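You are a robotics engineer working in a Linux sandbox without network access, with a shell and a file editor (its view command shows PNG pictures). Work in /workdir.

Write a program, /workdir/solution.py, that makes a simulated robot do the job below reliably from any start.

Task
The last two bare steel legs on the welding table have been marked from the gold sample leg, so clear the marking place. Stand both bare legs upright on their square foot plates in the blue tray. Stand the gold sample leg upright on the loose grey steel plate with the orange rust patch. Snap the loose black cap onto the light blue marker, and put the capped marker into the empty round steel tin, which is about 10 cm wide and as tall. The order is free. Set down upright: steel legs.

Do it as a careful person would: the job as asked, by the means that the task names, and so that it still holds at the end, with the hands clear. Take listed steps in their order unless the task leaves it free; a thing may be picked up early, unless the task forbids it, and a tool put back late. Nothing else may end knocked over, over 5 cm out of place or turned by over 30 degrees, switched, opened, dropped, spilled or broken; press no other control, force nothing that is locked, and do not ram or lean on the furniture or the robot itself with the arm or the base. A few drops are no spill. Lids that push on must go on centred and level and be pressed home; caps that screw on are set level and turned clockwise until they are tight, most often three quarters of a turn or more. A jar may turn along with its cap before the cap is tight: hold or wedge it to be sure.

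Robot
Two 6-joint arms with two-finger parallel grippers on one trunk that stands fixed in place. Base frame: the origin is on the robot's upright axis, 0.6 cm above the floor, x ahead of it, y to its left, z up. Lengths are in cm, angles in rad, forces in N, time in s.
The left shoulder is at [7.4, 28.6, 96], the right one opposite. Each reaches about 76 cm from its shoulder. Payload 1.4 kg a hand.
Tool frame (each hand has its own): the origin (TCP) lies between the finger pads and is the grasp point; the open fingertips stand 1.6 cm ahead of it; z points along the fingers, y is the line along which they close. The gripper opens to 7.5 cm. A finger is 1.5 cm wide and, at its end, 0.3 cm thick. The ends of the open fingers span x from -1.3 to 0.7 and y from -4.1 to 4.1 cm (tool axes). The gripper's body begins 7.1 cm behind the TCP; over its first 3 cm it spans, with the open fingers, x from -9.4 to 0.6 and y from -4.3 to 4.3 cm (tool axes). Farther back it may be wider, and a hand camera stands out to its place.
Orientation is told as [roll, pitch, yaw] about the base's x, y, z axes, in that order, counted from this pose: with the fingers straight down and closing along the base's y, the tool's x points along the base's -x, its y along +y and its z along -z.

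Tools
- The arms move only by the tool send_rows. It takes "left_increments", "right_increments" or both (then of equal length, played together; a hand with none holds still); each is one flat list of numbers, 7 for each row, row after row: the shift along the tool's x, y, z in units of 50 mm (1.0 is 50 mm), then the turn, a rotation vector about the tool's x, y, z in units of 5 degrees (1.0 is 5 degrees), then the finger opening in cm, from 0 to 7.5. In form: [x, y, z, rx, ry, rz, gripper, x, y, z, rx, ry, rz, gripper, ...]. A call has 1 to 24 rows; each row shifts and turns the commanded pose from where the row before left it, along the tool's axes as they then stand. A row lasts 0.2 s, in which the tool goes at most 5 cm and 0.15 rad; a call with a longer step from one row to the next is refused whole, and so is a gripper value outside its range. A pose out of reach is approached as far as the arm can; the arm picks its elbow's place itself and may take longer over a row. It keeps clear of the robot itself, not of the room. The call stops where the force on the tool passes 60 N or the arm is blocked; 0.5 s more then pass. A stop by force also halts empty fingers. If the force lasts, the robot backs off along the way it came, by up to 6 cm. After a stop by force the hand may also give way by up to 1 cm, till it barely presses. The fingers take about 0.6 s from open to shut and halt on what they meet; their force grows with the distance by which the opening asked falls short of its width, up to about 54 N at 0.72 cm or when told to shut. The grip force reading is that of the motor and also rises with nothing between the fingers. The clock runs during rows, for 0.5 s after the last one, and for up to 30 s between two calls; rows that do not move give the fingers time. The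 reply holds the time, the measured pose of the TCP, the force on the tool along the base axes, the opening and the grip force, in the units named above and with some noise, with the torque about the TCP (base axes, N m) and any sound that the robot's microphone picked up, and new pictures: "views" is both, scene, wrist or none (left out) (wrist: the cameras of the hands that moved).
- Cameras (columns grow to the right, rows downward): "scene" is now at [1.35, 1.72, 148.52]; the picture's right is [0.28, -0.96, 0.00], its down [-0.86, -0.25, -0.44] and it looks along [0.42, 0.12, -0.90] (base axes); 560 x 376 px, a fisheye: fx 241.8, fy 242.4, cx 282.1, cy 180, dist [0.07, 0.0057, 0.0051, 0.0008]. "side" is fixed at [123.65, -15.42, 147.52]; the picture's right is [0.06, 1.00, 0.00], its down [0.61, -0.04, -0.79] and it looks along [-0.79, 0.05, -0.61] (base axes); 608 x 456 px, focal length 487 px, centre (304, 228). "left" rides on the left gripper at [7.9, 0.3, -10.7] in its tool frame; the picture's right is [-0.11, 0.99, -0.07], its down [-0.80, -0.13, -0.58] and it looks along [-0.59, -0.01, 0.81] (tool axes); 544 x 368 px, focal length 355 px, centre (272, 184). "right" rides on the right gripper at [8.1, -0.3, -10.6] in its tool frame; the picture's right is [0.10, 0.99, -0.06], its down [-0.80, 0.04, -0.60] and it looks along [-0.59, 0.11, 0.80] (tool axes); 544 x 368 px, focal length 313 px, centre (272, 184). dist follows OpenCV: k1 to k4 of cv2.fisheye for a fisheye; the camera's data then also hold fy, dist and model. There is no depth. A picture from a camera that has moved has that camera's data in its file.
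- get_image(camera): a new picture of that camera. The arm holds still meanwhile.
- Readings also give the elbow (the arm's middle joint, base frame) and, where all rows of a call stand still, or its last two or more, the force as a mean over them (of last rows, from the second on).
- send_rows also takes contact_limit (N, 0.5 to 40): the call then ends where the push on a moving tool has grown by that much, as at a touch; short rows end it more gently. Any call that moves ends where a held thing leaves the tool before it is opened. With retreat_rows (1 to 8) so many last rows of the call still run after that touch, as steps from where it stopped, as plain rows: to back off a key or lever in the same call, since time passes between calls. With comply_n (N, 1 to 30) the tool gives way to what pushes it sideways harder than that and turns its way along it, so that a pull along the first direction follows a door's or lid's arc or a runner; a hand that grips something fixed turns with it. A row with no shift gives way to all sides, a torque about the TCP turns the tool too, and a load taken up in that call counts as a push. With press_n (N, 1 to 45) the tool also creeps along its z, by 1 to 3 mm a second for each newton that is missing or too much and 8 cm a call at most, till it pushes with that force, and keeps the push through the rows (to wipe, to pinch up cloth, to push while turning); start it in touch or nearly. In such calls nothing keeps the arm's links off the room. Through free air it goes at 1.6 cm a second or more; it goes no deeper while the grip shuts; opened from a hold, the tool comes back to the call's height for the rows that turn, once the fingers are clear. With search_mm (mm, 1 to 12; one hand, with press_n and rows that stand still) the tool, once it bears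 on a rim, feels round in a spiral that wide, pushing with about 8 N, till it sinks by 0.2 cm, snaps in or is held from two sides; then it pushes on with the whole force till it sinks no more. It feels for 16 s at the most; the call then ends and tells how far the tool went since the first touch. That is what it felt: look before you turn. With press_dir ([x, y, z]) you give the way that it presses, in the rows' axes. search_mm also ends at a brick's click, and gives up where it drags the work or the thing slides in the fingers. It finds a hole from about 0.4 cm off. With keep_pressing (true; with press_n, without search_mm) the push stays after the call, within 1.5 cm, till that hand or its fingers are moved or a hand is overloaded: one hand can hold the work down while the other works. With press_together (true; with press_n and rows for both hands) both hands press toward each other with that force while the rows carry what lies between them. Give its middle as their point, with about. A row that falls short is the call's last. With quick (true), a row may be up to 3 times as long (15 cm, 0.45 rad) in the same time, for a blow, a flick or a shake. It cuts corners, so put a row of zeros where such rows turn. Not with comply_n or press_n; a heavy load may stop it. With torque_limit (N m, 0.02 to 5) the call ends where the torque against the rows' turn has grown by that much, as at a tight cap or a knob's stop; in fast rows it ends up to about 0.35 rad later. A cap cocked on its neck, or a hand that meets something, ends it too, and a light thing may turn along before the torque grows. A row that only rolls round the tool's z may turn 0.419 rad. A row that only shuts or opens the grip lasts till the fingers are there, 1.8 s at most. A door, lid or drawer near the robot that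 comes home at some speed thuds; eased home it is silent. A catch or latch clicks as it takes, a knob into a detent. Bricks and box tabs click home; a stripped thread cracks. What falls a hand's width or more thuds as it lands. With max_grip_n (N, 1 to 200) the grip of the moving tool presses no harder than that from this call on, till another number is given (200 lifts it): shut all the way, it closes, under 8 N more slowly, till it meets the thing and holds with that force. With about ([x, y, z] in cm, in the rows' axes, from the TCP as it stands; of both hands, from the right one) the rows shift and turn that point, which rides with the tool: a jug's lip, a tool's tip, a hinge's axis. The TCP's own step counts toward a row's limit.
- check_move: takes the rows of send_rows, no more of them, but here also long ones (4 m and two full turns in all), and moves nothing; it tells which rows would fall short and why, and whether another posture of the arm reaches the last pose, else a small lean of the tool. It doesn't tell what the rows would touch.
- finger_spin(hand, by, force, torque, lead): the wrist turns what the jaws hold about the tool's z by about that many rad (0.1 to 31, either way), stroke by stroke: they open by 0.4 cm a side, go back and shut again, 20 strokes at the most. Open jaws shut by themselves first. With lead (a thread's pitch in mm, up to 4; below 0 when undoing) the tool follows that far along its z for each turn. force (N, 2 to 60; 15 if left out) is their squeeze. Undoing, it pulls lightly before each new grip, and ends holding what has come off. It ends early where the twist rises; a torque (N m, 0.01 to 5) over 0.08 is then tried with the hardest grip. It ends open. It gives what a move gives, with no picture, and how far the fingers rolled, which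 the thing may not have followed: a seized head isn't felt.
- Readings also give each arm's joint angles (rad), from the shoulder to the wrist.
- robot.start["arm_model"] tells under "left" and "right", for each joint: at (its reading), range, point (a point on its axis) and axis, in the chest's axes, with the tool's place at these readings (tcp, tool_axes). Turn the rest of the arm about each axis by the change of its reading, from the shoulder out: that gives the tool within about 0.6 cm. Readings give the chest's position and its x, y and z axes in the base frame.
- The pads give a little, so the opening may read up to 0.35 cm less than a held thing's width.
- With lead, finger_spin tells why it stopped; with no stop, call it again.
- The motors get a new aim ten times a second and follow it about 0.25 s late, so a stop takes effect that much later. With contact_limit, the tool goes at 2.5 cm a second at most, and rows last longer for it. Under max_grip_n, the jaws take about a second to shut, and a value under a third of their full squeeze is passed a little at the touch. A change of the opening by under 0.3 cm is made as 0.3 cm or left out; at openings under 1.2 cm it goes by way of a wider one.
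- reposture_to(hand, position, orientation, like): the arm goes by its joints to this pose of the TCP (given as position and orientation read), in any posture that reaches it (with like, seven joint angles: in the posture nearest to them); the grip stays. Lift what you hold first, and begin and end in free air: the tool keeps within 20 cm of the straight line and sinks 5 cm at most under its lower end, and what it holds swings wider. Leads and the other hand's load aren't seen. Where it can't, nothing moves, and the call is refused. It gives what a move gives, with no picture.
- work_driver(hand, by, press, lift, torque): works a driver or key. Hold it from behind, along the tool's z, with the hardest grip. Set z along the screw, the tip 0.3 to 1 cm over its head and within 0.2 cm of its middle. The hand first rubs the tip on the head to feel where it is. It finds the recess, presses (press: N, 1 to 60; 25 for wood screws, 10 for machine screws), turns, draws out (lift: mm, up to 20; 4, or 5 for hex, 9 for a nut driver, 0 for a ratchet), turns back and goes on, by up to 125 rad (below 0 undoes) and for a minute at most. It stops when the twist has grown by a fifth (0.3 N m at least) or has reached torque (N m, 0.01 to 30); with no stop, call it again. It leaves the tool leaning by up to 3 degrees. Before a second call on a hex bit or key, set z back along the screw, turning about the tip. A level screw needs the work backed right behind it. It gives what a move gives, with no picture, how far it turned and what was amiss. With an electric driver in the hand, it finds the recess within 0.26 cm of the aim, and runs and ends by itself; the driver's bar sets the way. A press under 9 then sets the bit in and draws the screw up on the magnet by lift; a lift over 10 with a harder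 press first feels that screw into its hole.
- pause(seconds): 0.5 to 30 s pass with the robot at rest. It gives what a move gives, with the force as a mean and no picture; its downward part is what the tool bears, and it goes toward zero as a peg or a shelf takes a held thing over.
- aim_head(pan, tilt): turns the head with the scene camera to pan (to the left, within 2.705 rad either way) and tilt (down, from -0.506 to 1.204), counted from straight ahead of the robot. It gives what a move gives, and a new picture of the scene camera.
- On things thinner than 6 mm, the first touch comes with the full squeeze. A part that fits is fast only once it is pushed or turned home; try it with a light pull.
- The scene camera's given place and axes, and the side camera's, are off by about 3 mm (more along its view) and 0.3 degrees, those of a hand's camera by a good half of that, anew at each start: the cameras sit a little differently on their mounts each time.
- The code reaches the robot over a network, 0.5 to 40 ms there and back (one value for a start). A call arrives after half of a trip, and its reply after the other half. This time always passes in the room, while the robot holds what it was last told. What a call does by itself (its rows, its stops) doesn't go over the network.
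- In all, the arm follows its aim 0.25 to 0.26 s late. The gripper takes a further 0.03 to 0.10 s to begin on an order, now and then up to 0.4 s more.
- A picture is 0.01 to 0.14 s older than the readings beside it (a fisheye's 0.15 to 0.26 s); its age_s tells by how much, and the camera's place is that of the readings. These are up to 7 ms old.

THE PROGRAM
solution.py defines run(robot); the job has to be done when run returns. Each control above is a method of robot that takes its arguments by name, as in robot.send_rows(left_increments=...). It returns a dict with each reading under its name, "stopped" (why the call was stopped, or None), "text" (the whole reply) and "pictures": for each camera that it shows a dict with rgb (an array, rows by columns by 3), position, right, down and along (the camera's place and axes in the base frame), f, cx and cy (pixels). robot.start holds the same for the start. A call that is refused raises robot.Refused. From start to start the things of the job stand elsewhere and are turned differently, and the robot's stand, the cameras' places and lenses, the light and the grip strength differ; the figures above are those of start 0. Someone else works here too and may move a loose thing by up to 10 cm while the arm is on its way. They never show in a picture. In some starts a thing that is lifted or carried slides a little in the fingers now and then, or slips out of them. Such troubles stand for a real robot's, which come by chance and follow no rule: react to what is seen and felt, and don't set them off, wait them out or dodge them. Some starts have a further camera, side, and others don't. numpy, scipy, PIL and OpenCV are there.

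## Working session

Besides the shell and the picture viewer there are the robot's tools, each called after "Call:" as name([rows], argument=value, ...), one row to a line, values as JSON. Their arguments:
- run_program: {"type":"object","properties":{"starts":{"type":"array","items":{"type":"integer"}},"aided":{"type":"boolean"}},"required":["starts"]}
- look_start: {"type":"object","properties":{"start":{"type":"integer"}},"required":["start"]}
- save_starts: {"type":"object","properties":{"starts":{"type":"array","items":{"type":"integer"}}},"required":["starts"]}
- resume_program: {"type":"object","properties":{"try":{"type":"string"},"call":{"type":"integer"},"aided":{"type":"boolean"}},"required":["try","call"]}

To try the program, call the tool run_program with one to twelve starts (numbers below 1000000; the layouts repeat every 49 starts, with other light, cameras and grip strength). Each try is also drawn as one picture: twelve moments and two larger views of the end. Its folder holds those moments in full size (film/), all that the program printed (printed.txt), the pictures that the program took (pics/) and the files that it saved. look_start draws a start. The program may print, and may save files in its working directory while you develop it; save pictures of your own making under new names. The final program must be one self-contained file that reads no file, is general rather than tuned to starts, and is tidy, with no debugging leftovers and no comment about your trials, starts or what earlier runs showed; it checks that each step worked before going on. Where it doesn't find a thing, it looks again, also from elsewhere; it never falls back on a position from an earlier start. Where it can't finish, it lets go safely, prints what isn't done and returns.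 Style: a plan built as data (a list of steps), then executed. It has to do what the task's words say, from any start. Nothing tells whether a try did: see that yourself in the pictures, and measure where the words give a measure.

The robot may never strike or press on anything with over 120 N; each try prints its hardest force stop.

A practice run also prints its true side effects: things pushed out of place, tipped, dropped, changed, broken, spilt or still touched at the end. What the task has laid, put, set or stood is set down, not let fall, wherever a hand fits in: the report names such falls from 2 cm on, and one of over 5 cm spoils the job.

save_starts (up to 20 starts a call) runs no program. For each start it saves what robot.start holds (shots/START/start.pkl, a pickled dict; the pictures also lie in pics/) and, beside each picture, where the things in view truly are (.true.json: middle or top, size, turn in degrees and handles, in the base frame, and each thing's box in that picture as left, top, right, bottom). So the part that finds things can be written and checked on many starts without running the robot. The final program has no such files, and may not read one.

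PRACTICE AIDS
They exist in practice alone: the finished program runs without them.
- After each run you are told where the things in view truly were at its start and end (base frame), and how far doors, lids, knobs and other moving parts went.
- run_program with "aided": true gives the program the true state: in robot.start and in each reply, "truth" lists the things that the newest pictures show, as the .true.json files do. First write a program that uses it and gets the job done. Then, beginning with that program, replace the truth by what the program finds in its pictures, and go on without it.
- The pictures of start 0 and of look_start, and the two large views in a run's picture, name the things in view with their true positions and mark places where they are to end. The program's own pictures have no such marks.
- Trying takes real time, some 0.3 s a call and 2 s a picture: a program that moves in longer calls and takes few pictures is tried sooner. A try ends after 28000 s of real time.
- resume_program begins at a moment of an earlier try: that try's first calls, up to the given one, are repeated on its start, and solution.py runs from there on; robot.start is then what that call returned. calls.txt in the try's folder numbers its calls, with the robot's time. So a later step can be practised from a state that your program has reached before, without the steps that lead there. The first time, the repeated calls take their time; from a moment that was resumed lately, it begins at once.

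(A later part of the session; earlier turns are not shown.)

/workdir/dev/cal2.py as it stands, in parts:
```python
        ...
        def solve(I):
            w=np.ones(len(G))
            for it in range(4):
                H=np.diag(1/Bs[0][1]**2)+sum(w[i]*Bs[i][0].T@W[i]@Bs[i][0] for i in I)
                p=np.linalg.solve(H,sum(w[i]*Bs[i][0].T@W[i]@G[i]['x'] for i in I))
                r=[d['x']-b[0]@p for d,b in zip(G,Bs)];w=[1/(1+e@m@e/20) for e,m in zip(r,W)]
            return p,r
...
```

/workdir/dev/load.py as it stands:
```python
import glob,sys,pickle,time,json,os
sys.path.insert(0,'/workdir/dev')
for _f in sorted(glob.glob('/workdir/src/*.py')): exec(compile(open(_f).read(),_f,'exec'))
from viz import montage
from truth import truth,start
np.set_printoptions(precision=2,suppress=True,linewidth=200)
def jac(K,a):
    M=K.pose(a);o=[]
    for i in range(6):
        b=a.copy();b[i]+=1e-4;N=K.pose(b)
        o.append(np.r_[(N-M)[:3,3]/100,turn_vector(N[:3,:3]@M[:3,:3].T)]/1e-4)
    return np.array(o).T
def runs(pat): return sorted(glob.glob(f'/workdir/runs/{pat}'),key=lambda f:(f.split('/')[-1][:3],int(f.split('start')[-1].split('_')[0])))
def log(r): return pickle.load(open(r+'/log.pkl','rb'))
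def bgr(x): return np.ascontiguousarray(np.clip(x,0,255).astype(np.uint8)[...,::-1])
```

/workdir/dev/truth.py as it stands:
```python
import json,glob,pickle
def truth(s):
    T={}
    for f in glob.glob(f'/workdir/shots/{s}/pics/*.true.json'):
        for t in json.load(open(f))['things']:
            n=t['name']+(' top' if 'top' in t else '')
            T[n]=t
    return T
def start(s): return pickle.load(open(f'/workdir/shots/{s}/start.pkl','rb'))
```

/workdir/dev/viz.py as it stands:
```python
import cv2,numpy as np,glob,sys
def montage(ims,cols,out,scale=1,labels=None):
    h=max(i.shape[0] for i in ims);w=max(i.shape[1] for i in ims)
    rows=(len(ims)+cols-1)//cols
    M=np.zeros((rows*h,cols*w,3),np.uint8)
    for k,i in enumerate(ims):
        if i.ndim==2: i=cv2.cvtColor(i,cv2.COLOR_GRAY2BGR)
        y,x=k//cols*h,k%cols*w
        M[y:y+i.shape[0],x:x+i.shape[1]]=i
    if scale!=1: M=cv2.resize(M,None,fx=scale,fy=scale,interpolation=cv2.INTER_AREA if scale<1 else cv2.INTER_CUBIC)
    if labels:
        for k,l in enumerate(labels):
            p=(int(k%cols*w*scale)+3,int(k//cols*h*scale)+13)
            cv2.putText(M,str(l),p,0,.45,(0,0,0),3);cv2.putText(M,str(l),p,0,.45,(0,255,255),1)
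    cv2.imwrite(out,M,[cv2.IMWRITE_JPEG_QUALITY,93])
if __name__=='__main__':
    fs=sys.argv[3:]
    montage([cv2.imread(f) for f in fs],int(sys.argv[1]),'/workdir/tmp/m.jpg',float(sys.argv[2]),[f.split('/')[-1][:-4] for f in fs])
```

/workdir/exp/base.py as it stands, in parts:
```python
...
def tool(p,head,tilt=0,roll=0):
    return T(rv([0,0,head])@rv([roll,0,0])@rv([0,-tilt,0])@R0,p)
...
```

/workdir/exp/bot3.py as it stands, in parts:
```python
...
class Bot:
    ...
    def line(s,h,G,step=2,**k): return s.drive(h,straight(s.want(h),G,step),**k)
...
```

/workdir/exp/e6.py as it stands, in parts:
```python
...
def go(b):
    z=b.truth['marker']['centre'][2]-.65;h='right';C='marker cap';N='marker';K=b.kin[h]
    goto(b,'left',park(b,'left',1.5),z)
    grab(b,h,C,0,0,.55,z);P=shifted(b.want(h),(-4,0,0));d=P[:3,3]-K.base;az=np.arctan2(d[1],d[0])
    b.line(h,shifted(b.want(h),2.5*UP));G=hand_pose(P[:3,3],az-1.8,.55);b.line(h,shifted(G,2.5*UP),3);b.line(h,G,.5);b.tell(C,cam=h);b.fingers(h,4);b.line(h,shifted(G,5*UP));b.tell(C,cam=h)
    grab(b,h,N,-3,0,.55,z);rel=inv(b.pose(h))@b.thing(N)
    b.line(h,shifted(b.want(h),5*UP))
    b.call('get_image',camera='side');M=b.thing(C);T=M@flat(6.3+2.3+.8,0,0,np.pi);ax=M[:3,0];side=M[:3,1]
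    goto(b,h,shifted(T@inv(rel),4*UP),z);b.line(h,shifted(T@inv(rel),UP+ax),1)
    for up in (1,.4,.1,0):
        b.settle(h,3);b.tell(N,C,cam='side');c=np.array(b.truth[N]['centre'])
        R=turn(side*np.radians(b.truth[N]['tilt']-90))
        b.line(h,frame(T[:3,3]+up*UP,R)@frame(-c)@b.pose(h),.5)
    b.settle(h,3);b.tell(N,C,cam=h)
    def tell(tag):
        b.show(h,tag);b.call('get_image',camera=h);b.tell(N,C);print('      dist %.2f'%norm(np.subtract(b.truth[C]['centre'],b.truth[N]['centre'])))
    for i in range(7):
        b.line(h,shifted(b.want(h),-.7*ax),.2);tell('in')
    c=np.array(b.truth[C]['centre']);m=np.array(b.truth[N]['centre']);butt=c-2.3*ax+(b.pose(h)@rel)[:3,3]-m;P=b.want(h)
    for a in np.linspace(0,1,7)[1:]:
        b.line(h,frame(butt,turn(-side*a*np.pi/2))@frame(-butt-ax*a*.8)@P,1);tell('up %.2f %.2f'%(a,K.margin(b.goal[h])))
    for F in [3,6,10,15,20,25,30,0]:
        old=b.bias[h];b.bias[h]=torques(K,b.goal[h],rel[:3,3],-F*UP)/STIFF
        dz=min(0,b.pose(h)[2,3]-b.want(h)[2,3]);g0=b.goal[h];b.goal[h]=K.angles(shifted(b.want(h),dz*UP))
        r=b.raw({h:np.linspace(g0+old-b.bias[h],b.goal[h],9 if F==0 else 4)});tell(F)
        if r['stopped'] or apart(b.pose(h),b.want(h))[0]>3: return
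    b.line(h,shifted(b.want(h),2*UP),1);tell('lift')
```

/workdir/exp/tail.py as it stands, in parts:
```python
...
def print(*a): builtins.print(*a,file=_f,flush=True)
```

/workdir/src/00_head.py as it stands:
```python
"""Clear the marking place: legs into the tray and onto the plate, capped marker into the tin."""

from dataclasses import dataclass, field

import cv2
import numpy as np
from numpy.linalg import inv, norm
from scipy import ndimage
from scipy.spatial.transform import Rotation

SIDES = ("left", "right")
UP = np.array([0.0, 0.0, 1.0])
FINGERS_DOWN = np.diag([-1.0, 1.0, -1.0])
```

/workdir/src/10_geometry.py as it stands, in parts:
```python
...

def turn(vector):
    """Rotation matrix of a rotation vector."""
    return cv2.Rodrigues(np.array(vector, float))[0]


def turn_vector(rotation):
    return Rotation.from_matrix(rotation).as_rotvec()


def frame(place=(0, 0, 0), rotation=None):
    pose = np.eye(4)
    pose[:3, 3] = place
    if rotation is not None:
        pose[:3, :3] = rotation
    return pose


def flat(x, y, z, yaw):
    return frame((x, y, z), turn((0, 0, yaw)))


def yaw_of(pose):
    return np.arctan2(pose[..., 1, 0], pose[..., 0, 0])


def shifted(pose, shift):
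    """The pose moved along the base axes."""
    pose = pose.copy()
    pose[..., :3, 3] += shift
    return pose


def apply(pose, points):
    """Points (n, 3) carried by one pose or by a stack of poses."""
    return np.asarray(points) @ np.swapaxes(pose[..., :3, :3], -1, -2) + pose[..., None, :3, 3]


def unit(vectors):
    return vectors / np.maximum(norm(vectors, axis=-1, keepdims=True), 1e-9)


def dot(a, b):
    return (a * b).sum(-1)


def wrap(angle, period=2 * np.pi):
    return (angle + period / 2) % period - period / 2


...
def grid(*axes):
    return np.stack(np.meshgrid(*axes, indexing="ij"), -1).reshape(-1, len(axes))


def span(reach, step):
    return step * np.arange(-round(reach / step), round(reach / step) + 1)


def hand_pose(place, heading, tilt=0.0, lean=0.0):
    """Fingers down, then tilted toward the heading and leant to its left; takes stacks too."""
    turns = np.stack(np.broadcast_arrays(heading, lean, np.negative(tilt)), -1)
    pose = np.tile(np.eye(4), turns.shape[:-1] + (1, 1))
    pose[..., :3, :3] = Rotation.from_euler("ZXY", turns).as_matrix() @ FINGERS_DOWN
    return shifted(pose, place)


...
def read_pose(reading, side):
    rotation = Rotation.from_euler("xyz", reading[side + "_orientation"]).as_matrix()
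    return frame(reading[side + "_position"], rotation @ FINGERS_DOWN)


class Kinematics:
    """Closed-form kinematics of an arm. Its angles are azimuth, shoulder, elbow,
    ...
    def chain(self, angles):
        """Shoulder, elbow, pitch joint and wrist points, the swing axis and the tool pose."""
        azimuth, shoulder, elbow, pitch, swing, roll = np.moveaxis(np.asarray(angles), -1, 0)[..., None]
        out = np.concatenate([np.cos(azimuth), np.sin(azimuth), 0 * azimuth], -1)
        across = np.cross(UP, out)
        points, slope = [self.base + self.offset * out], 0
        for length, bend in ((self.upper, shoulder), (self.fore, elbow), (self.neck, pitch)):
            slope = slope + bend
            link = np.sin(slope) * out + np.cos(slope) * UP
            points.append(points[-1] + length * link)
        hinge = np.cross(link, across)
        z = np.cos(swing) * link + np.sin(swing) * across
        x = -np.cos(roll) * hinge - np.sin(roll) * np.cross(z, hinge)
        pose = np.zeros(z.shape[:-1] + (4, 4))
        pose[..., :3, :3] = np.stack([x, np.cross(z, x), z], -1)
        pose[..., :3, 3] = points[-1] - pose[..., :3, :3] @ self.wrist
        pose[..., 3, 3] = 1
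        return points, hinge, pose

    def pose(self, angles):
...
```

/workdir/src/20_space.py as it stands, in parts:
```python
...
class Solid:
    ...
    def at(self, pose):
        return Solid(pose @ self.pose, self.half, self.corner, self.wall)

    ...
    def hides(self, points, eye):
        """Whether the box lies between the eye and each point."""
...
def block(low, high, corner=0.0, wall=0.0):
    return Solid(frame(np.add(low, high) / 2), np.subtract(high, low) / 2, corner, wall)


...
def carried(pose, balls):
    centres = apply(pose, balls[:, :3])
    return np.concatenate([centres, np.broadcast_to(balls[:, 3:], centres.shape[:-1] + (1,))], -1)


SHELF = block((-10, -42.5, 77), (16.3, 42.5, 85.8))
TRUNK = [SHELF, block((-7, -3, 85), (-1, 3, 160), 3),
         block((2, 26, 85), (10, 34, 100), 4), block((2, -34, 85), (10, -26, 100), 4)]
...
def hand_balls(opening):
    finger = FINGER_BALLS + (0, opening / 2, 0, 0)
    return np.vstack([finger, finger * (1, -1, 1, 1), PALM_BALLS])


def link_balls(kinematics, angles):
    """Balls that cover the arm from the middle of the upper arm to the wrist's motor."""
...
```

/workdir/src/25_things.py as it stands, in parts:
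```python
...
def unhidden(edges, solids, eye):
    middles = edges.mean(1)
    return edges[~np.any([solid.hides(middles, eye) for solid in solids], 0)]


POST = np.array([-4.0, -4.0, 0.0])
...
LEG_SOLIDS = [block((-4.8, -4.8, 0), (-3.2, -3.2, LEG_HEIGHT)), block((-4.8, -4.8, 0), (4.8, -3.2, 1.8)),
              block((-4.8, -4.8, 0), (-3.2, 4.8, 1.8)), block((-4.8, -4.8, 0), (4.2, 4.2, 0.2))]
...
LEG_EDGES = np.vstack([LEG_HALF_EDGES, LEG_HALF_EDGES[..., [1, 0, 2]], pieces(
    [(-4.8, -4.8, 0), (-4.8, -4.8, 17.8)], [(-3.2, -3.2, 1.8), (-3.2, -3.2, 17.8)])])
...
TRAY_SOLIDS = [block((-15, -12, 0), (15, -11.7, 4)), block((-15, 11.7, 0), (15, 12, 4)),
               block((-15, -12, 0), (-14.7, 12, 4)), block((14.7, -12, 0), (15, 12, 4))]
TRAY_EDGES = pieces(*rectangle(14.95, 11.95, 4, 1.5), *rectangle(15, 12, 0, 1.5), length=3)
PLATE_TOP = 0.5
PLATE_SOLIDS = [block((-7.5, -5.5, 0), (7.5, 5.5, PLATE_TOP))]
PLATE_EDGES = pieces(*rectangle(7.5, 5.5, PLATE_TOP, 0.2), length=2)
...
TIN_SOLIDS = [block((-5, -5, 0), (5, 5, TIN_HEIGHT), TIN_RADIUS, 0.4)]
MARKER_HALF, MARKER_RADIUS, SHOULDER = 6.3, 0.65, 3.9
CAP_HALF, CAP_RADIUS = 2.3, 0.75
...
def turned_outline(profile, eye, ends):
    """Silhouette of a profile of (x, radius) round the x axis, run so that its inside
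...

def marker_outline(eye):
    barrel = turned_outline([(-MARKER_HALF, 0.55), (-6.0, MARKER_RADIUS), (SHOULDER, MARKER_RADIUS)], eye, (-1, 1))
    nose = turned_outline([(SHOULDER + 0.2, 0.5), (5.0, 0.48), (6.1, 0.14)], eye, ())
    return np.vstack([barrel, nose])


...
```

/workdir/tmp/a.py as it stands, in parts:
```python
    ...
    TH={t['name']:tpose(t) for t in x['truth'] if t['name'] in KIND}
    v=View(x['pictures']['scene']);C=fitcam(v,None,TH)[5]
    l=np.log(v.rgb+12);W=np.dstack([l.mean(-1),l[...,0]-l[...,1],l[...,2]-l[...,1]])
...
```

View /workdir/tmp/m.jpg

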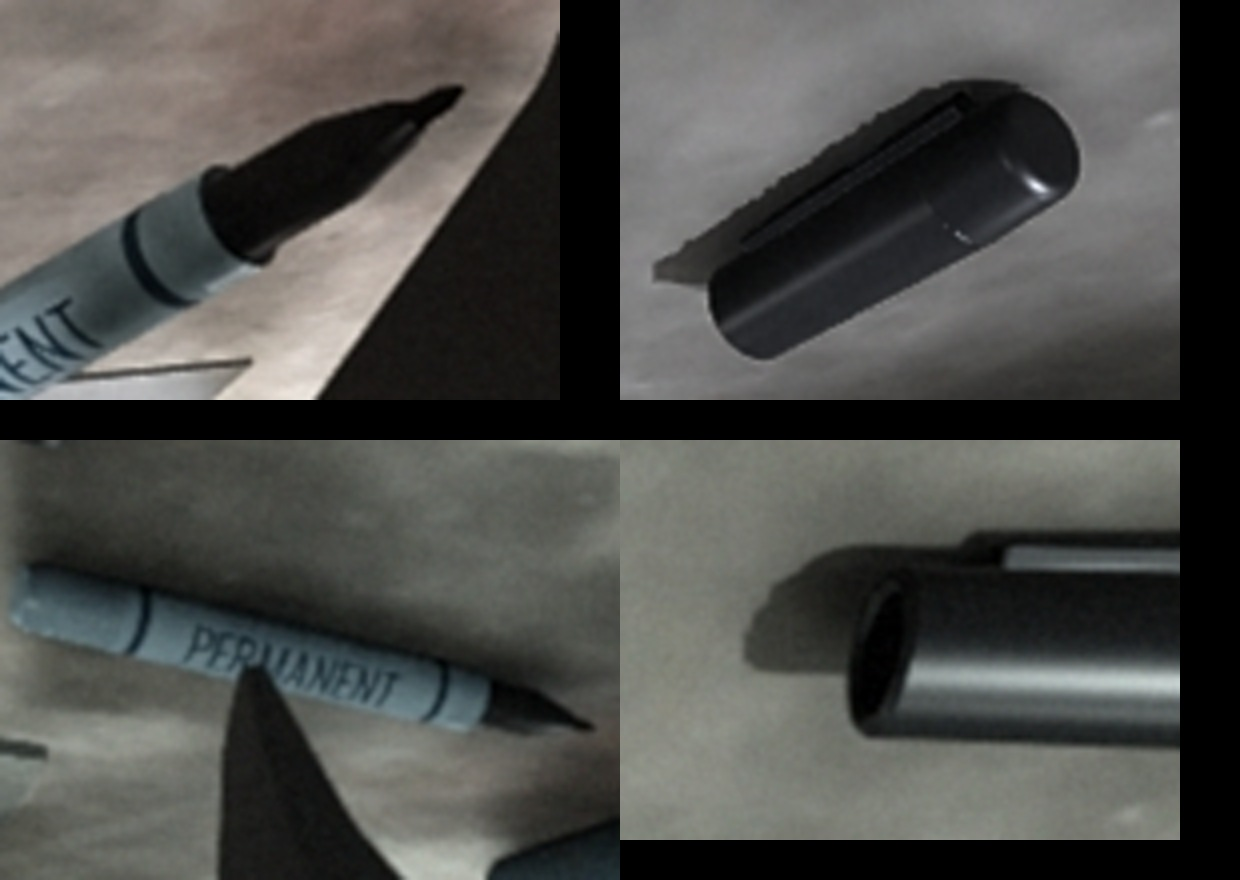

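```bash
cd /workdir && cp -r src src_old && python3 - <<'E'
import re
p='src/10_geometry.py';s=open(p).read()
a=s.index('def turn(vector)');b=s.index('def yaw_of')
s=s[:a]+'''def turn(vector):
    """Rotation matrix of a rotation vector."""
    return Rotation.from_rotvec(np.array(vector, float)).as_matrix()


def turn_vector(rotation):
    return Rotation.from_matrix(rotation).as_rotvec()


def frame(place, rotation=np.eye(3)):
    """A 4 x 4 pose. Like most functions here, it also takes stacks."""
    pose = np.zeros(np.broadcast_shapes(np.shape(place)[:-1], rotation.shape[:-2]) + (4, 4))
    pose[..., :3, :3], pose[..., :3, 3], pose[..., 3, 3] = rotation, place, 1
    return pose


def flat(x, y, z, yaw):
    x, y, z, yaw = np.broadcast_arrays(x, y, z, yaw)
    return frame(np.stack([x, y, z], -1), turn(yaw[..., None] * UP))


def nudge(twist):
    return frame(twist[..., :3], turn(twist[..., 3:]))


'''+s[b:]
a=s.index('def shifted');b=s.index('def apply')
s=s[:a]+'''def shifted(pose, shift):
    """The pose moved along the base axes."""
    return frame(pose[..., :3, 3] + shift, pose[..., :3, :3])


'''+s[b:]
s=s.replace('''    pose = np.tile(np.eye(4), turns.shape[:-1] + (1, 1))
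    pose[..., :3, :3] = Rotation.from_euler("ZXY", turns).as_matrix() @ FINGERS_DOWN
    return shifted(pose, place)''','''    return frame(place, Rotation.from_euler("ZXY", turns).as_matrix() @ FINGERS_DOWN)''').replace("its left; takes stacks too.","its left.")
s=s.replace('''        pose = np.zeros(z.shape[:-1] + (4, 4))
        pose[..., :3, :3] = np.stack([x, np.cross(z, x), z], -1)
        pose[..., :3, 3] = points[-1] - pose[..., :3, :3] @ self.wrist
        pose[..., 3, 3] = 1
        return points, hinge, pose
''','''        axes = np.stack([x, np.cross(z, x), z], -1)
        return points, hinge, frame(points[-1] - axes @ self.wrist, axes)
''')
s+='''
    def torques(self, angles, point, force):
        """Joint torques (N cm) that put out a force at a point of the tool."""
        (shoulder, elbow, pitch, wrist), hinge, pose = self.chain(angles)
        place = pose[..., :3, :3] @ point + pose[..., :3, 3]
        across = np.cross(UP, unit(shoulder - self.base))
        joints = ((self.base, UP), (shoulder, across), (elbow, across), (pitch, across),
                  (wrist, hinge), (wrist, pose[..., :3, 2]))
        return np.stack([dot(axis, np.cross(place - pivot, force)) for pivot, axis in joints], -1)
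'''
open(p,'w').write(s)

p='src/25_things.py';s=open(p).read()
s=s.replace('6.3, 0.65, 3.9','6.3, 0.65, 3.2')
a=s.index('def marker_outline')
s=s[:a]+'''BARREL = [(-MARKER_HALF, 0.55), (-6.0, MARKER_RADIUS), (SHOULDER, MARKER_RADIUS)]
NOSE = [(SHOULDER + 0.2, 0.5), (4.6, 0.5), (5.7, 0.2), (MARKER_HALF, 0.12)]
CAP_PROFILE = np.array([(-CAP_HALF, 0.58), (-2.0, 0.72), (CAP_HALF, CAP_RADIUS)])
SEATED = SHOULDER + CAP_HALF
CAPPED_END = SEATED + CAP_HALF


def ring(x, y, z, count=12):
    angles = np.arange(count) * 2 * np.pi / count
    return np.c_[x * np.cos(angles), y * np.sin(angles), np.full(count, z)]


def rod(start, end, radius):
    return [block((start, -radius, -radius), (end, radius, radius))]


@dataclass(frozen=True, eq=False)
class Kind:
    """Shape and looks. The tint weighs brightness, redness and blueness so that the
    inside points score about 1 more than the table round them."""
    outline: object
    solids: list
    rest: float
    tint: tuple
    inside: np.ndarray
    outside: np.ndarray
    period: float = 2 * np.pi


FOOT_POINTS = grid((-2, 0.5, 3), (-2, 0.5, 3), [0.2])
BARE_LEG = Kind(lambda eye: unhidden(LEG_EDGES, LEG_SOLIDS[:3], eye), LEG_SOLIDS, 0,
                (-2, -9, 2), FOOT_POINTS, ring(8, 8, 0))
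GOLD_LEG = replace(BARE_LEG, tint=(0, -2, -5), inside=np.vstack([FOOT_POINTS, POST + grid([0], [0], range(3, 18, 2))]))
TRAY = Kind(lambda eye: unhidden(TRAY_EDGES, TRAY_SOLIDS, eye), TRAY_SOLIDS, 0,
            (0, -4, 4), grid(span(12, 6), span(9, 6), [2]), ring(22, 19, 2), np.pi)
PLATE = Kind(lambda eye: PLATE_EDGES, PLATE_SOLIDS, 0,
             (0, 2.5, -0.8), ring(1.5, 1, PLATE_TOP, 6), ring(6.5, 4.6, PLATE_TOP), np.pi)
TIN = Kind(tin_outline, TIN_SOLIDS, 0, (-1.2, 0, 0), np.vstack([ring(3.5, 3.5, z, 6) for z in (2, 8)]),
           ring(9, 9, 5), 0.1)
MARKER = Kind(lambda eye: np.vstack([turned_outline(BARREL, eye, (-1, 1)), turned_outline(NOSE, eye, ())]),
              rod(-MARKER_HALF, MARKER_HALF, MARKER_RADIUS), MARKER_RADIUS,
              (0.8, -3.5, 3.5), grid(np.linspace(-5.5, 2.5, 9), [0], [0]), grid((-5, -3, -1, 1, 3), (-2, 2), [0]))
CAPPED_MARKER = replace(
    MARKER, solids=rod(-MARKER_HALF, CAPPED_END, CAP_RADIUS), rest=0.72,
    outline=lambda eye: np.vstack([turned_outline(BARREL, eye, (-1, 1)),
                                   turned_outline(CAP_PROFILE[::-1] * (-1, 1) + (SEATED, 0), eye, (1,))]))
CAP = Kind(lambda eye: turned_outline(CAP_PROFILE, eye, (-1, 1)), rod(-CAP_HALF, CAP_HALF, CAP_RADIUS), CAP_RADIUS,
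           (-1.3, 0, 0), grid(span(1.6, 0.8), [0], [0]), ring(4.2, 2.4, 0), np.pi)
'''
open(p,'w').write(s)
p='src/00_head.py';s=open(p).read().replace('dataclass, field','dataclass, replace\nfrom functools import cached_property');open(p,'w').write(s)
E
cat > src/30_view.py <<'E'


# ---------------------------------------------------------------- pictures

DIRECTIONS = 16


def sample(image, pixels):
    """Bilinear values of an image at any array of pixels; zero outside."""
    rows = np.clip(pixels, -9, 9999).astype(np.float32).reshape(-1, pixels.shape[-2], 2)
    values = [cv2.remap(image, rows[i:i + 30000], None, cv2.INTER_LINEAR) for i in range(0, len(rows), 30000)]
    return np.concatenate(values).reshape(pixels.shape[:-1] + image.shape[2:])


def blurred(image, sigma):
    return cv2.GaussianBlur(image, (0, 0), sigma)


class View:
    """A picture with its camera's model. Points are given to it in the camera's frame."""

    def __init__(self, camera, picture):
        self.camera = camera
        axes = np.c_[picture["right"], picture["down"], picture["along"]]
        self.told_pose = frame(picture["position"], Rotation.from_matrix(axes).as_matrix())
        self.focal = np.array([picture["f"], picture.get("fy", picture["f"])])
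        self.centre = np.array([picture["cx"], picture["cy"]]) - 0.5
        self.fisheye = picture["dist"] if picture.get("model") == "fisheye" else None
        red, green, blue = cv2.split(np.log(np.asarray(picture["rgb"], np.float32) + 12))
        self.colour = cv2.merge([(red + green + blue) / 3, red - green, blue - green])
        self.vivid = self.colour * np.float32([1, 2.5, 1.8])
        self.free = np.pad(np.ones(np.subtract(red.shape, 6), np.float32), 3)

    def pixels(self, points):
        if self.fisheye is None:
            gain = 1 / np.maximum(points[..., 2], 0.1)
        else:
            radius = np.hypot(points[..., 0], points[..., 1]) + 1e-9
            angle = np.arctan2(radius, points[..., 2])
            gain = angle * np.polyval([*self.fisheye[::-1], 1], angle * angle) / radius
        return points[..., :2] * gain[..., None] * self.focal + self.centre

    def cover(self, corners):
        """Leave out the part of the picture that a convex piece of the robot fills."""
        if corners[:, 2].min() > 1:
            hull = cv2.convexHull(self.pixels(corners).round().astype(np.int32))
            cv2.fillConvexPoly(self.free, hull, 0)

    def shows(self, points):
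        return sample(self.free, self.pixels(points)) > 0.9

    @cached_property
    def edge_maps(self):
        """How much an edge of each direction stands out at each pixel: a broad map and a sharp one."""
        smooth = blurred(self.vivid, 0.7)
        right, down = cv2.Sobel(smooth, -1, 1, 0) / 8, cv2.Sobel(smooth, -1, 0, 1) / 8
        y, x = np.mgrid[-5:6, -5:6]
        maps = []
        for angle in np.arange(DIRECTIONS) * np.pi / DIRECTIONS:
            c, s = float(np.cos(angle)), float(np.sin(angle))
            streak = np.exp(-((x * c + y * s) / 3.5) ** 2 - ((y * c - x * s) / 0.8) ** 2)
            slope = cv2.filter2D(down * c - right * s, -1, streak / streak.sum())
            maps.append(np.einsum("ijk,ijk->ij", slope, slope))
        power = np.array(maps)
        strength = power / (power + 0.02 ** 2 + 0.5 * power.mean(0))
        broad = [blurred(cv2.dilate(layer, np.ones((3, 3))), 2) for layer in strength]
        return [np.array([(layer - cv2.blur(layer, (31, 31))) * self.free for layer in layers])
                for layers in (broad, strength)]

    def direction(self, edges):
        x, y = np.moveaxis(np.diff(self.pixels(edges), axis=-2)[..., 0, :], -1, 0)
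        return np.round(np.arctan2(y, x) / np.pi * DIRECTIONS).astype(int) % DIRECTIONS

    def response(self, middles, directions, sharp):
        column, row = np.moveaxis(self.pixels(middles) + 0.5, -1, 0)
        rows, columns = self.free.shape
        return self.edge_maps[sharp][directions, row.clip(0, rows - 1).astype(int),
                                     column.clip(0, columns - 1).astype(int)]

    def trace(self, edges, reach):
        """For each edge: its normal, how far along it the picture's edge lies, and how clear that is."""
        ends = self.pixels(edges)
        normals = unit(ends[:, 1] - ends[:, 0]) @ [[0, 1], [-1, 0]]
        points = ends[:, :1] + np.linspace(0.05, 0.95, 9)[:, None] * (ends[:, 1:] - ends[:, :1])
        offsets = span(reach + 1.5, 0.5)
        profiles = sample(self.vivid, points[:, :, None] + offsets[:, None] * normals[:, None, None]).mean(1)
        slopes = 2 * norm(ndimage.gaussian_filter1d(profiles, 1.1, 1, order=1), axis=-1)
        before, here, after = slopes[:, 2:-4], slopes[:, 3:-3], slopes[:, 4:-2]
        shifts = offsets[3:-3] + 0.25 * np.clip((before - after) / np.minimum(before - 2 * here + after, -1e-9), -1, 1)
        clear = (here > before) * (here >= after) * here ** 2 / (
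            here ** 2 + 0.02 ** 2 + 0.1 * here.max(1, keepdims=True) ** 2)
        best = np.arange(len(edges)), np.argmax(clear * np.exp(-(shifts / reach) ** 2), 1)
        return normals, shifts[best], clear[best] * (sample(self.free, points).mean(1) > 0.7)

    def contrast(self, kind, poses):
        """How well the colours speak for a thing of this kind at each pose, up to 1."""
        tint = self.colour @ np.float32(kind.tint)
        levels = []
        for points, part in ((kind.inside, 0.35), (kind.outside, 0.6)):
            points = apply(poses, points)
            shown = self.shows(points)
            values = np.sort(np.where(shown, sample(tint, self.pixels(points)), np.nan))
            level = np.take_along_axis(values, (part * shown.sum(-1, keepdims=True)).astype(int), -1)[..., 0]
            levels.append(np.where(shown.mean(-1) > 0.3, level, np.nan))
        return np.minimum(np.nan_to_num(levels[0] - levels[1]), 1)
E
cat > src/35_estimate.py <<'E'


# ---------------------------------------------------------------- what isn't known exactly

class Estimate:
    """One Gaussian over the errors of cameras and arms, the table's height and the things' poses."""

    def __init__(self):
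        self.mean, self.covariance = np.zeros(0), np.zeros((0, 0))

    def add(self, spread):
        slots = np.arange(len(spread)) + len(self.mean)
        self.mean, self.covariance = np.pad(self.mean, (0, len(spread))), np.pad(self.covariance, (0, len(spread)))
        self.fade(slots, spread, 0)
        return slots

    def fade(self, slots, spread, kept):
        """Keep only this part of what is known about the slots."""
        self.mean[slots] *= kept
        self.covariance[slots] *= kept
        self.covariance[:, slots] *= kept
        self.loosen(slots, np.multiply(spread, np.sqrt(1 - kept ** 2)))

    def loosen(self, slots, spread):
        self.covariance[slots, slots] += np.square(spread)

    def slopes(self, function, state):
        """Derivatives of a function of stacked states; the first axis runs over the state."""
        return (function(state + 1e-5 * np.eye(len(state))) - function(state)) / 1e-5

    def weigh(self, state, rows, misses):
        """Mean and covariance given measurements of unit noise that are linear round the state."""
        shared = self.covariance @ rows.T
        gain = np.linalg.solve(rows @ shared + np.eye(len(rows)), shared.T).T
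        covariance = self.covariance - gain @ shared.T
        return self.mean + gain @ (misses + rows @ (state - self.mean)), (covariance + covariance.T) / 2

    def impose(self, function, noise):
        """Take in that a function of the state is zero within this noise."""
        rows = self.slopes(function, self.mean).T
        self.mean, self.covariance = self.weigh(self.mean, rows / noise, -function(self.mean) / noise)

    def explore(self, state, pixels, score):
        """The likely state near this one with the best score, sought along the directions
        that move the pixels most."""
        values, vectors = np.linalg.eigh(self.covariance)
        root = vectors * np.sqrt(values.clip(0))
        motion = self.slopes(pixels, state).reshape(len(state), -1).T @ root
        _, sizes, axes = np.linalg.svd(motion / np.sqrt(len(motion) / 2), full_matrices=False)
        sizes, axes = sizes[:6], axes[:6] @ root.T
        chance = np.random.default_rng(0)
        count = int(np.clip(60 * np.prod(np.maximum(sizes / 2, 1)), 300, 9000))
        trials = 1.4 * chance.normal(size=(count, len(sizes)))
        for step in (3, 2, 1.5, 1, 0.5, 0):
            merits = score(state + trials @ axes, step < 2) - 0.25 * dot(trials, trials)
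            best = trials[np.argsort(-merits)[:24]]
            trials = best + np.minimum(step / sizes, 0.7) * chance.normal(size=(20,) + best.shape)
            trials = np.vstack([best, *trials])
        return state + best[0] @ axes
E
cat > src/40_arm.py <<'E'


# ---------------------------------------------------------------- the arms

STIFFNESS = np.array([8000.0, 8000, 8000, 1000, 1000, 1000])  # N cm per rad
FRICTION = np.array([5, 14, 9, 8, 8, 7]) / 1000  # rad by which a joint trails its command
JOINT_ERROR = (0.025, 0.035, 0.045, 0.055, 0.055, 0.05)
DRIFT = (0.15, 0.15, 0.15, 0.007, 0.007, 0.007)
OPEN = 7.5


class Setback(Exception):
    """Something didn't go as it should; the step is begun anew."""


class Link:
    """The robot, with its latest readings and the sounds heard so far."""

    def __init__(self, robot):
        self.robot, self.reading, self.sounds = robot, dict(robot.start), ""

    def call(self, name, **arguments):
        try:
            reply = getattr(self.robot, name)(**arguments)
        except self.robot.Refused as refusal:
            raise Setback(f"{name} was refused: {refusal}") from None
        self.reading.update(reply)
        self.sounds += str(reply.get("heard") or "")
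        return reply


class Arm:
    """One arm. Its poses are true ones: the readings corrected by what the cameras have shown."""

    def __init__(self, link, estimate, side):
        self.link, self.estimate, self.side = link, estimate, side
        self.kinematics = Kinematics(link.reading, side)
        self.command = read_pose(link.reading, side)
        self.goal = self.seen_from = self.angles
        self.opening = OPEN
        self.force, self.force_point = np.zeros(3), np.zeros(3)
        self.offsets, self.shift, self.drift = map(estimate.add, (JOINT_ERROR, [0.2] * 3, DRIFT))
        middle = hand_pose(self.kinematics.base + (44, 0, -16), 0, 0.3)
        angles = self.kinematics.angles(middle)
        estimate.impose(lambda state: (self.pose_at(angles, state) - middle)[..., :3, 3], 0.5)

    @property
    def angles(self):
        return self.kinematics.angles(read_pose(self.link.reading, self.side))

    @property
    def gap(self):
        return self.link.reading[self.side + "_finger_gap"]

    @property
    def pose(self):
        return self.pose_at(self.angles, self.estimate.mean)

    def pose_at(self, angles, state):
        pose = self.kinematics.pose(angles + state[..., self.offsets])
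        return shifted(pose, state[..., self.shift]) @ nudge(state[..., self.drift])

    def balls(self):
        return np.vstack([link_balls(self.kinematics, self.angles), carried(self.pose, hand_balls(self.gap))])

    def age(self):
        """Part of the readings' error changes with the posture."""
        self.estimate.fade(self.drift, DRIFT, 0.98 * np.exp(-norm(self.angles - self.seen_from)))
        self.seen_from = self.angles
E
cat > src/50_scene.py <<'E'


# ---------------------------------------------------------------- the scene

TABLE_GUESS, TABLE_DOUBT = 72.0, 1.5
REACH = 88
FINGER_CORNERS = np.array([
    (0.9, -0.2, 1.9), (-1, -0.2, 1.9), (0.9, 0.6, 1.9), (1.2, 1.3, -2), (1.4, 3.4, -4.4), (1.4, 3.4, -6.6),
    (1.4, -0.15, -6.6), (-9.4, -0.2, -5.1), (-9.4, 3, -5.1), (-9.4, -0.2, -6.6)])
PALM_CORNERS = grid((-9.4, 0.8), (-4.6, 4.6), (-6.4, -9))
BALL_CORNERS = unit(grid(*[(-1, 0, 1)] * 3))


class Thing:
    """A thing of the job. Its pose is kept from the table top, or from the hand that holds it."""

    def __init__(self, scene, name, kind):
        self.scene, self.name, self.kind = scene, name, kind
        self.slots = scene.estimate.add(np.ones(6))
        self.local = self.holder = None

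    @property
    def known(self):
        return self.local is not None

    @property
    def pose(self):
        return self.pose_in(self.scene.estimate.mean)

    @property
    def solids(self):
        return [solid.at(self.pose) for solid in self.kind.solids]

    def pose_in(self, state):
        if self.holder:
            parent = self.holder.pose_at(self.holder.angles, state)
        else:
            parent = frame((TABLE_GUESS + state[..., self.scene.height]) * UP)
        return parent @ self.local @ nudge(state[..., self.slots])

    def rests(self, pose, doubt, support=0.0):
        """Note that the thing rests at about this place, on a support this high."""
        self.holder, self.local = None, flat(*pose[:2, 3], support + self.kind.rest, yaw_of(pose))
        self.scene.estimate.fade(self.slots, (doubt, doubt, 0.04, 0.004, 0.004, doubt / 6), 0)

    def lose(self):
        self.local = self.holder = None


@dataclass
class Match:
    """How a thing fits a picture, and the estimate that would follow from it."""
    mean: np.ndarray
    covariance: np.ndarray
    shown: float = 0.0
    merit: float = 0.0

    @property
    def good(self):
        return self.merit > 0.5


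class Scene:
    """Where the things are, as the pictures have shown them."""

    def __init__(self, link, kinds):
        self.link, self.estimate = link, Estimate()
        self.height = self.estimate.add([TABLE_DOUBT])
        self.arms = {side: Arm(link, self.estimate, side) for side in SIDES}
        self.mounts = {side: self.estimate.add([0.15] * 3 + [0.003] * 3) for side in SIDES}
        self.mounts["scene"] = self.estimate.add([0.3, 0.3, 0.5] + [0.006] * 3)
        self.things = {name: Thing(self, name, kind) for name, kind in kinds.items()}

    @property
    def table(self):
        return TABLE_GUESS + self.estimate.mean[self.height[0]]

    def known(self, but=()):
        return [thing for thing in self.things.values() if thing.known and thing not in but]

    def solids(self, but=()):
        return [solid for thing in self.known(but) for solid in thing.solids]

    def camera_pose(self, view, state):
        pose = view.told_pose @ nudge(state[..., self.mounts[view.camera]])
        if view.camera in SIDES:
            arm = self.arms[view.camera]
            angles = arm.angles
            pose = arm.pose_at(angles, state) @ inv(arm.kinematics.pose(angles)) @ pose
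        return pose

    def view(self, camera):
        """A new picture, with the robot's own parts left out."""
        view = View(camera, self.link.call("get_image", camera=camera)["pictures"][camera])
        to_camera = inv(view.told_pose)
        for side, arm in self.arms.items():
            arm.age()
            balls = arm.balls()
            if side == camera:
                balls = link_balls(arm.kinematics, arm.angles)[:4]
                finger = FINGER_CORNERS + (0, arm.gap / 2, 0)
                for corners in (finger, finger * (1, -1, 1), PALM_CORNERS):
                    view.cover(apply(to_camera @ read_pose(self.link.reading, side), corners))
            for ball in balls:
                view.cover(apply(to_camera, ball[:3] + min(ball[3], 5) * BALL_CORNERS))
        return view

    def edges(self, view, thing, state):
        """The thing's edges that nothing on the table hides, and what part of its outline they are."""
        eye, pose = self.camera_pose(view, state)[:3, 3], thing.pose_in(state)
        outline = thing.kind.outline(apply(inv(pose), [eye])[0])
        solids = [solid.at(inv(pose)) for solid in TRUNK + self.solids(but=[thing])]
        return unhidden(outline, solids, apply(inv(pose), [eye])[0]), len(outline)

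    def relative(self, view, thing, state):
        return inv(self.camera_pose(view, state)) @ thing.pose_in(state)

    def align(self, view, things, state):
        """The likely state in which these things' outlines lie best on the picture's edges."""
        parts, directions = [], []
        for thing in things:
            edges, relative = self.edges(view, thing, state)[0], self.relative(view, thing, state)
            edges = edges[(abs(view.pixels(apply(relative, edges.mean(1))) - view.centre) < view.centre + 30).all(1)]
            parts.append((thing, edges.mean(1)))
            directions.extend(view.direction(apply(relative, edges)))
        if len(directions) < 8:
            return state

        def middles(states):
            to_camera = inv(self.camera_pose(view, states))
            return np.concatenate([apply(to_camera @ thing.pose_in(states), points) for thing, points in parts], -2)

        return self.estimate.explore(state, lambda states: view.pixels(middles(states)),
                                     lambda states, sharp: view.response(middles(states), directions, sharp).sum(-1))

    def match(self, view, thing, state):
        """Fit one thing to the picture, beginning near this state."""
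        match = Match(self.align(view, [thing], state), self.estimate.covariance)
        edges, whole = self.edges(view, thing, match.mean)
        middles = edges.mean(1)
        for reach in (3, 2, 1.5, 1.5):
            relative = self.relative(view, thing, match.mean)
            shown = view.shows(apply(relative, middles)).sum() if len(edges) else 0
            if shown < 8:
                return match
            normals, shifts, clear = view.trace(apply(relative, edges), reach)
            slopes = self.estimate.slopes(
                lambda states: view.pixels(apply(self.relative(view, thing, states), middles)), match.mean)
            noise = 0.4 + 0.04 * view.focal[0] / norm(apply(relative, middles), axis=1)
            fitting = clear / (1 + (shifts / (reach * noise)) ** 4)
            weights = np.sqrt(fitting * min(1, 20 / shown)) / noise
            match.mean, match.covariance = self.estimate.weigh(
                match.mean, (dot(slopes, normals) * weights).T, shifts * weights)
        match.shown = shown / whole
        match.support = fitting.sum() / (shown + 3)
        match.colour = view.contrast(thing.kind, relative)
        match.resp = view.response(apply(relative, middles), view.direction(apply(relative, edges)), True).sum() / (shown + 3)
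        match.merit = match.support + .15
        return match

    def believe(self, match):
        self.estimate.mean, self.estimate.covariance = match.mean, match.covariance

    def check(self, view):
        """Bring the estimate up to date with a picture; tells how each known thing matches it."""
        for thing in self.known():
            self.estimate.loosen(thing.slots, (0.08, 0.08, 0, 0, 0, 0.01))
        state = self.align(view, self.known(), self.estimate.mean)
        matches = {thing: self.match(view, thing, state) for thing in self.known()}
        for thing in sorted(matches, key=lambda thing: -matches[thing].merit * matches[thing].shown):
            if matches[thing].shown:
                matches[thing] = self.match(view, thing, state)
            if matches[thing].good:
                self.believe(matches[thing])
                state = self.estimate.mean
        return matches

    def guesses(self, view, thing, places):
        """Poses at these places of the table where the picture looks most like the thing."""
        kind, to_camera = thing.kind, inv(self.camera_pose(view, self.estimate.mean))
        eye = inv(to_camera)[:3, 3]
        places = np.c_[places, np.full(len(places), self.table + kind.rest)]
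        places = places[view.shows(apply(to_camera, places)) & ~SHELF.hides(places, eye)]
        if not len(places):
            return []
        tint = sample(view.colour @ np.float32(kind.tint), view.pixels(apply(to_camera, places)))
        places = places[tint >= np.quantile(tint, 0.6)]
        scores = np.max([view.contrast(kind, to_camera @ flat(*places.T, yaw), False)
                         for yaw in np.arange(0, kind.period, np.pi / 8)], 0)
        shifts, found = grid(span(2.4, 0.3), span(2.4, 0.3), [0]), []
        while len(found) < 20 and scores.max() > 0.3:
            place = places[scores.argmax()]
            scores[norm(places - place, axis=1) < 4] = 0
            trials = []
            for yaw in np.arange(0, kind.period, np.pi / 24):
                pose = flat(*place, yaw)
                edges = apply(to_camera @ pose, kind.outline(apply(inv(pose), [eye])[0]))
                middles = edges.mean(1) + (shifts @ to_camera[:3, :3].T)[:, None]
                merits = sum(view.response(middles, view.direction(edges), sharp).mean(-1) for sharp in (False, True))
                trials.append((merits.max(), shifted(pose, shifts[merits.argmax()])))
            merits, poses = map(np.array, zip(*trials))
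            merits += 0.3 * view.contrast(kind, to_camera @ poses)
            found.append((merits.max(), poses[merits.argmax()]))
        return sorted(found, key=lambda guess: -guess[0])
E
sed -i 's/def contrast(self, kind, poses):/def contrast(self, kind, poses, capped=True):/; s/return np.minimum(np.nan_to_num(levels\[0\] - levels\[1\]), 1)/return np.minimum(np.nan_to_num(levels[0] - levels[1]), 1 if capped else 9)/' src/30_view.py
cat >> dev/load.py <<'E'
NAMES={'blue steel tray':TRAY,'quench tin':TIN,'gold sample leg':GOLD_LEG,'rusty plate':PLATE,'fresh steel leg':BARE_LEG,'marked steel leg':BARE_LEG,'marker':MARKER,'marker cap':CAP}
def tpose(t):
    n=t['name'];y=np.radians(t['yaw'])
    if 'top' in t: return flat(*np.subtract(t['top'],[0,0,.27]),y)
    if 'marker' in n: return flat(*t['centre'],y+np.pi/2)
    return flat(*np.subtract(t['centre'],[0,0,t['size'][2]/2]),y)
class Fake:
    def __init__(s,st): s.reading=dict(st)
    def call(s,n,**k): return s.reading
def perr(A,B,kind): return norm((A-B)[:2,3]),abs(np.degrees(wrap(yaw_of(A)-yaw_of(B),kind.period)))*(kind.period>1)
def overlay(sc,v,rgb,things,S=1,cols=None):
    im=bgr(rgb);im[v.free<.5]=im[v.free<.5]//2+np.uint8([40,0,40]);im=cv2.resize(im,None,fx=S,fy=S,interpolation=cv2.INTER_CUBIC)
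    for t in things:
        e=sc.edges(v,t,sc.estimate.mean)[0]
        for q in v.pixels(apply(sc.relative(v,t,sc.estimate.mean),e)):
            q=q*.7+q.mean(0)*.3
            if abs(q).max()<2000: cv2.line(im,*[tuple(x) for x in np.round(((q+.5)*S-.5)*16).astype(int)],cols[t] if cols else (0,255,0),1,cv2.LINE_AA,4)
    return im
E
cat > dev/t_find.py <<'E'
exec(open('/workdir/dev/load.py').read())
for r in runs('006*')+runs('010*'):
    L=log(r);s=int(r.split('start')[-1]);X=[x for n,k,x in L if n=='aim_head'];x=X[0] if s<100 else X[-1]
    TH={t['name']:tpose(t) for y in [dict(truth=truth(s%49).values()),L[0][2],x] for t in y['truth'] if t['name'] in NAMES}
    f=Fake(L[0][2]);sc=Scene(f,NAMES);f.reading.update(x);v=sc.view('scene');t0=time.time()
    P=grid(np.arange(-20,95,.8),np.arange(-118,118,.8));P=P[norm(abs(P-(6,0))-(0,30),axis=1)<REACH]
    o=[]
    for n,t in sc.things.items():
        if 'marked' not in n: G=sc.guesses(v,t,P)
        ok=[i for i,(m,p) in enumerate(G) if perr(p,TH[n],t.kind)[0]<2.5 and perr(p,TH[n],t.kind)[1]<15]
        bad=[m for m,p in G if all(perr(p,TH[k],t.kind)[0]>8 for k in TH if k==n or 'leg' in k and 'leg' in n)]
        o.append('%s %s/%.2f'%(n.split()[-1 if 'leg' not in n else 0][:6],'%d:%.2f'%(ok[0],G[ok[0]][0]) if ok else '------',max(bad,default=0)))
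    print('%3d'%s,' '.join(o),'%.1f'%(time.time()-t0))
E
python3 dev/t_find.py
```

```text
Traceback (most recent call last):
  File "/workdir/dev/t_find.py", line 9, in <module>
    if 'marked' not in n: G=sc.guesses(v,t,P)
                            ~~~~~~~~~~^^^^^^^
  File "/workdir/src/50_scene.py", line 183, in guesses
    places = places[view.shows(apply(to_camera, places)) & ~SHELF.hides(places, eye)]
                    ~~~~~~~~~~^^^^^^^^^^^^^^^^^^^^^^^^^^
  File "/workdir/src/30_view.py", line 50, in shows
    return sample(self.free, self.pixels(points)) > 0.9
           ~~~~~~^^^^^^^^^^^^^^^^^^^^^^^^^^^^^^^^
  File "/workdir/src/30_view.py", line 11, in sample
    values = [cv2.remap(image, rows[i:i + 30000], None, cv2.INTER_LINEAR) for i in range(0, len(rows), 30000)]
              ~~~~~~~~~^^^^^^^^^^^^^^^^^^^^^^^^^^^^^^^^^^^^^^^^^^^^^^^^^^
cv2.error: OpenCV(4.12.0) /io/opencv/modules/imgproc/src/imgwarp.cpp:1713: error: (-215:Assertion failed) dst.cols < SHRT_MAX && dst.rows < SHRT_MAX && src.cols < SHRT_MAX && src.rows < SHRT_MAX in function 'remap'
```

```bash
cd /workdir && python3 - <<'E'
p='src/30_view.py';s=open(p).read()
a=s.index('    rows = np.clip(pixels');b=s.index('def blurred')
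s=s[:a]+'''    count = pixels.size // 2
    block = np.zeros((count // 256 + 1, 256, 2), np.float32)
    block.reshape(-1, 2)[:count] = pixels.reshape(-1, 2).clip(-9, 9999)
    values = cv2.remap(image, block, None, cv2.INTER_LINEAR).reshape(-1, *image.shape[2:])
    return values[:count].reshape(pixels.shape[:-1] + image.shape[2:])


'''.replace('block','sheet')+s[b:]
open(p,'w').write(s)
E
python3 dev/t_find.py
```

```text
  0 tray 0:0.93/0.24 tin 0:0.47/0.41 gold 0:0.95/0.39 plate 0:0.77/0.43 fresh 0:0.90/0.54 marked ------/0.54 marker 0:0.89/0.76 cap ------/0.85 7.7
  1 tray 0:0.87/0.39 tin 0:0.68/0.36 gold 0:0.87/0.37 plate 0:0.70/0.48 fresh ------/0.64 marked ------/0.64 marker 0:1.02/0.72 cap ------/0.82 7.8
  2 tray 0:0.95/0.62 tin 0:0.75/0.33 gold 0:0.85/0.41 plate 0:0.78/0.53 fresh 0:0.75/0.64 marked ------/0.64 marker 0:1.02/0.82 cap 0:1.03/0.89 7.6
  3 tray 0:0.93/0.49 tin 0:0.70/0.41 gold 0:0.83/0.44 plate 0:0.79/0.48 fresh ------/0.65 marked ------/0.65 marker 1:0.99/1.03 cap ------/0.92 8.0
  4 tray 0:0.97/0.61 tin 0:0.81/0.44 gold 1:0.81/0.44 plate 0:0.83/0.56 fresh ------/0.65 marked ------/0.65 marker 0:0.98/0.82 cap ------/0.93 7.8
  5 tray 0:0.96/0.45 tin 0:0.79/0.47 gold 0:0.93/0.37 plate 0:0.70/0.55 fresh 0:0.83/0.63 marked ------/0.63 marker 0:1.01/0.74 cap 0:1.00/0.82 7.1
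  6 tray 0:0.95/0.45 tin 0:0.74/0.43 gold 0:0.85/0.30 plate 0:0.80/0.57 fresh 0:0.81/0.61 marked ------/0.61 marker 0:1.02/0.68 cap ------/0.89 7.3
  7 tray 0:0.84/0.40 tin 0:0.70/0.19 gold 0:0.81/0.33 plate 0:0.79/0.51 fresh ------/0.59 marked ------/0.59 marker 0:0.95/0.60 cap ------/0.79 8.1
  8 tray 0:0.94/0.31 tin 0:0.79/0.41 gold 0:0.87/0.45 plate 0:0.70/0.58 fresh 0:0.83/0.61 marked ------/0.61 marker 0:1.00/0.83 cap ------/0.87 7.4
  9 tray 0:0.93/0.52 tin 0:0.62/0.50 gold 0:0.82/0.39 plate 0:0.82/0.51 fresh 0:0.92/0.59 marked ------/0.59 marker 0:0.94/0.81 cap ------/0.96 7.4
 11 tray 0:0.87/0.33 tin 0:0.70/0.45 gold 0:0.83/0.43 plate ------/0.43 fresh 1:0.66/0.72 marked ------/0.72 marker 0:0.91/0.66 cap ------/0.87 6.9
 27 tray 0:0.66/0.42 tin 0:0.83/0.61 gold ------/0.44 plate ------/0.38 fresh ------/0.75 marked ------/0.75 marker ------/0.68 cap 0:1.11/1.02 5.4
108 tray 0:0.91/0.00 tin 0:0.79/0.40 gold 0:0.91/0.62 plate 0:0.75/0.43 fresh ------/0.70 marked ------/0.70 marker 0:1.03/0.77 cap 0:1.06/0.78 7.2
109 tray ------/0.41 tin ------/0.53 gold ------/0.43 plate ------/0.46 fresh ------/0.66 marked ------/0.66 marker 2:0.72/0.76 cap 3:0.85/1.00 6.7
110 tray 0:0.89/0.51 tin 0:0.69/0.35 gold 0:0.95/0.36 plate 0:0.73/0.54 fresh 0:0.82/0.62 marked ------/0.62 marker 0:0.91/0.71 cap ------/0.99 7.3
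111 tray 0:0.93/0.45 tin 0:0.57/0.46 gold 0:0.83/0.38 plate ------/0.42 fresh ------/0.62 marked ------/0.62 marker 0:1.01/0.79 cap 0:0.99/0.89 8.3
112 tray 0:0.89/0.57 tin 0:0.51/0.39 gold 0:0.87/0.67 plate 0:0.60/0.44 fresh 0:0.79/0.58 marked ------/0.58 marker 0:1.03/0.73 cap ------/0.87 8.1
113 tray 0:0.89/0.54 tin 0:0.66/0.31 gold 0:0.87/0.41 plate 0:0.74/0.43 fresh 0:0.94/0.63 marked ------/0.63 marker 0:1.02/0.61 cap ------/0.85 7.9
114 tray 0:0.88/0.19 tin 0:0.62/0.33 gold 0:0.81/0.42 plate 0:0.73/0.59 fresh ------/0.60 marked ------/0.60 marker 0:0.94/0.76 cap ------/0.87 7.6
115 tray 0:0.91/0.00 tin 0:0.81/0.41 gold 0:0.88/0.37 plate 0:0.89/0.56 fresh ------/0.65 marked ------/0.65 marker 0:1.04/0.62 cap ------/0.91 7.6
116 tray 0:0.94/0.42 tin 0:0.51/0.29 gold 0:0.97/0.29 plate 0:0.73/0.36 fresh 0:0.85/0.59 marked ------/0.59 marker 0:1.07/0.72 cap ------/0.89 7.2
125 tray ------/0.23 tin ------/0.57 gold 0:0.95/0.31 plate ------/0.54 fresh 0:0.67/0.66 marked ------/0.66 marker ------/0.65 cap 0:1.01/0.82 4.8
139 tray ------/0.15 tin ------/0.39 gold ------/0.42 plate ------/0.43 fresh ------/0.61 marked ------/0.61 marker ------/0.56 cap 0:1.08/1.00 4.6
141 tray ------/0.25 tin ------/0.44 gold ------/0.34 plate ------/0.48 fresh ------/0.73 marked ------/0.73 marker 15:0.20/0.70 cap 2:0.88/1.03 5.3
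```

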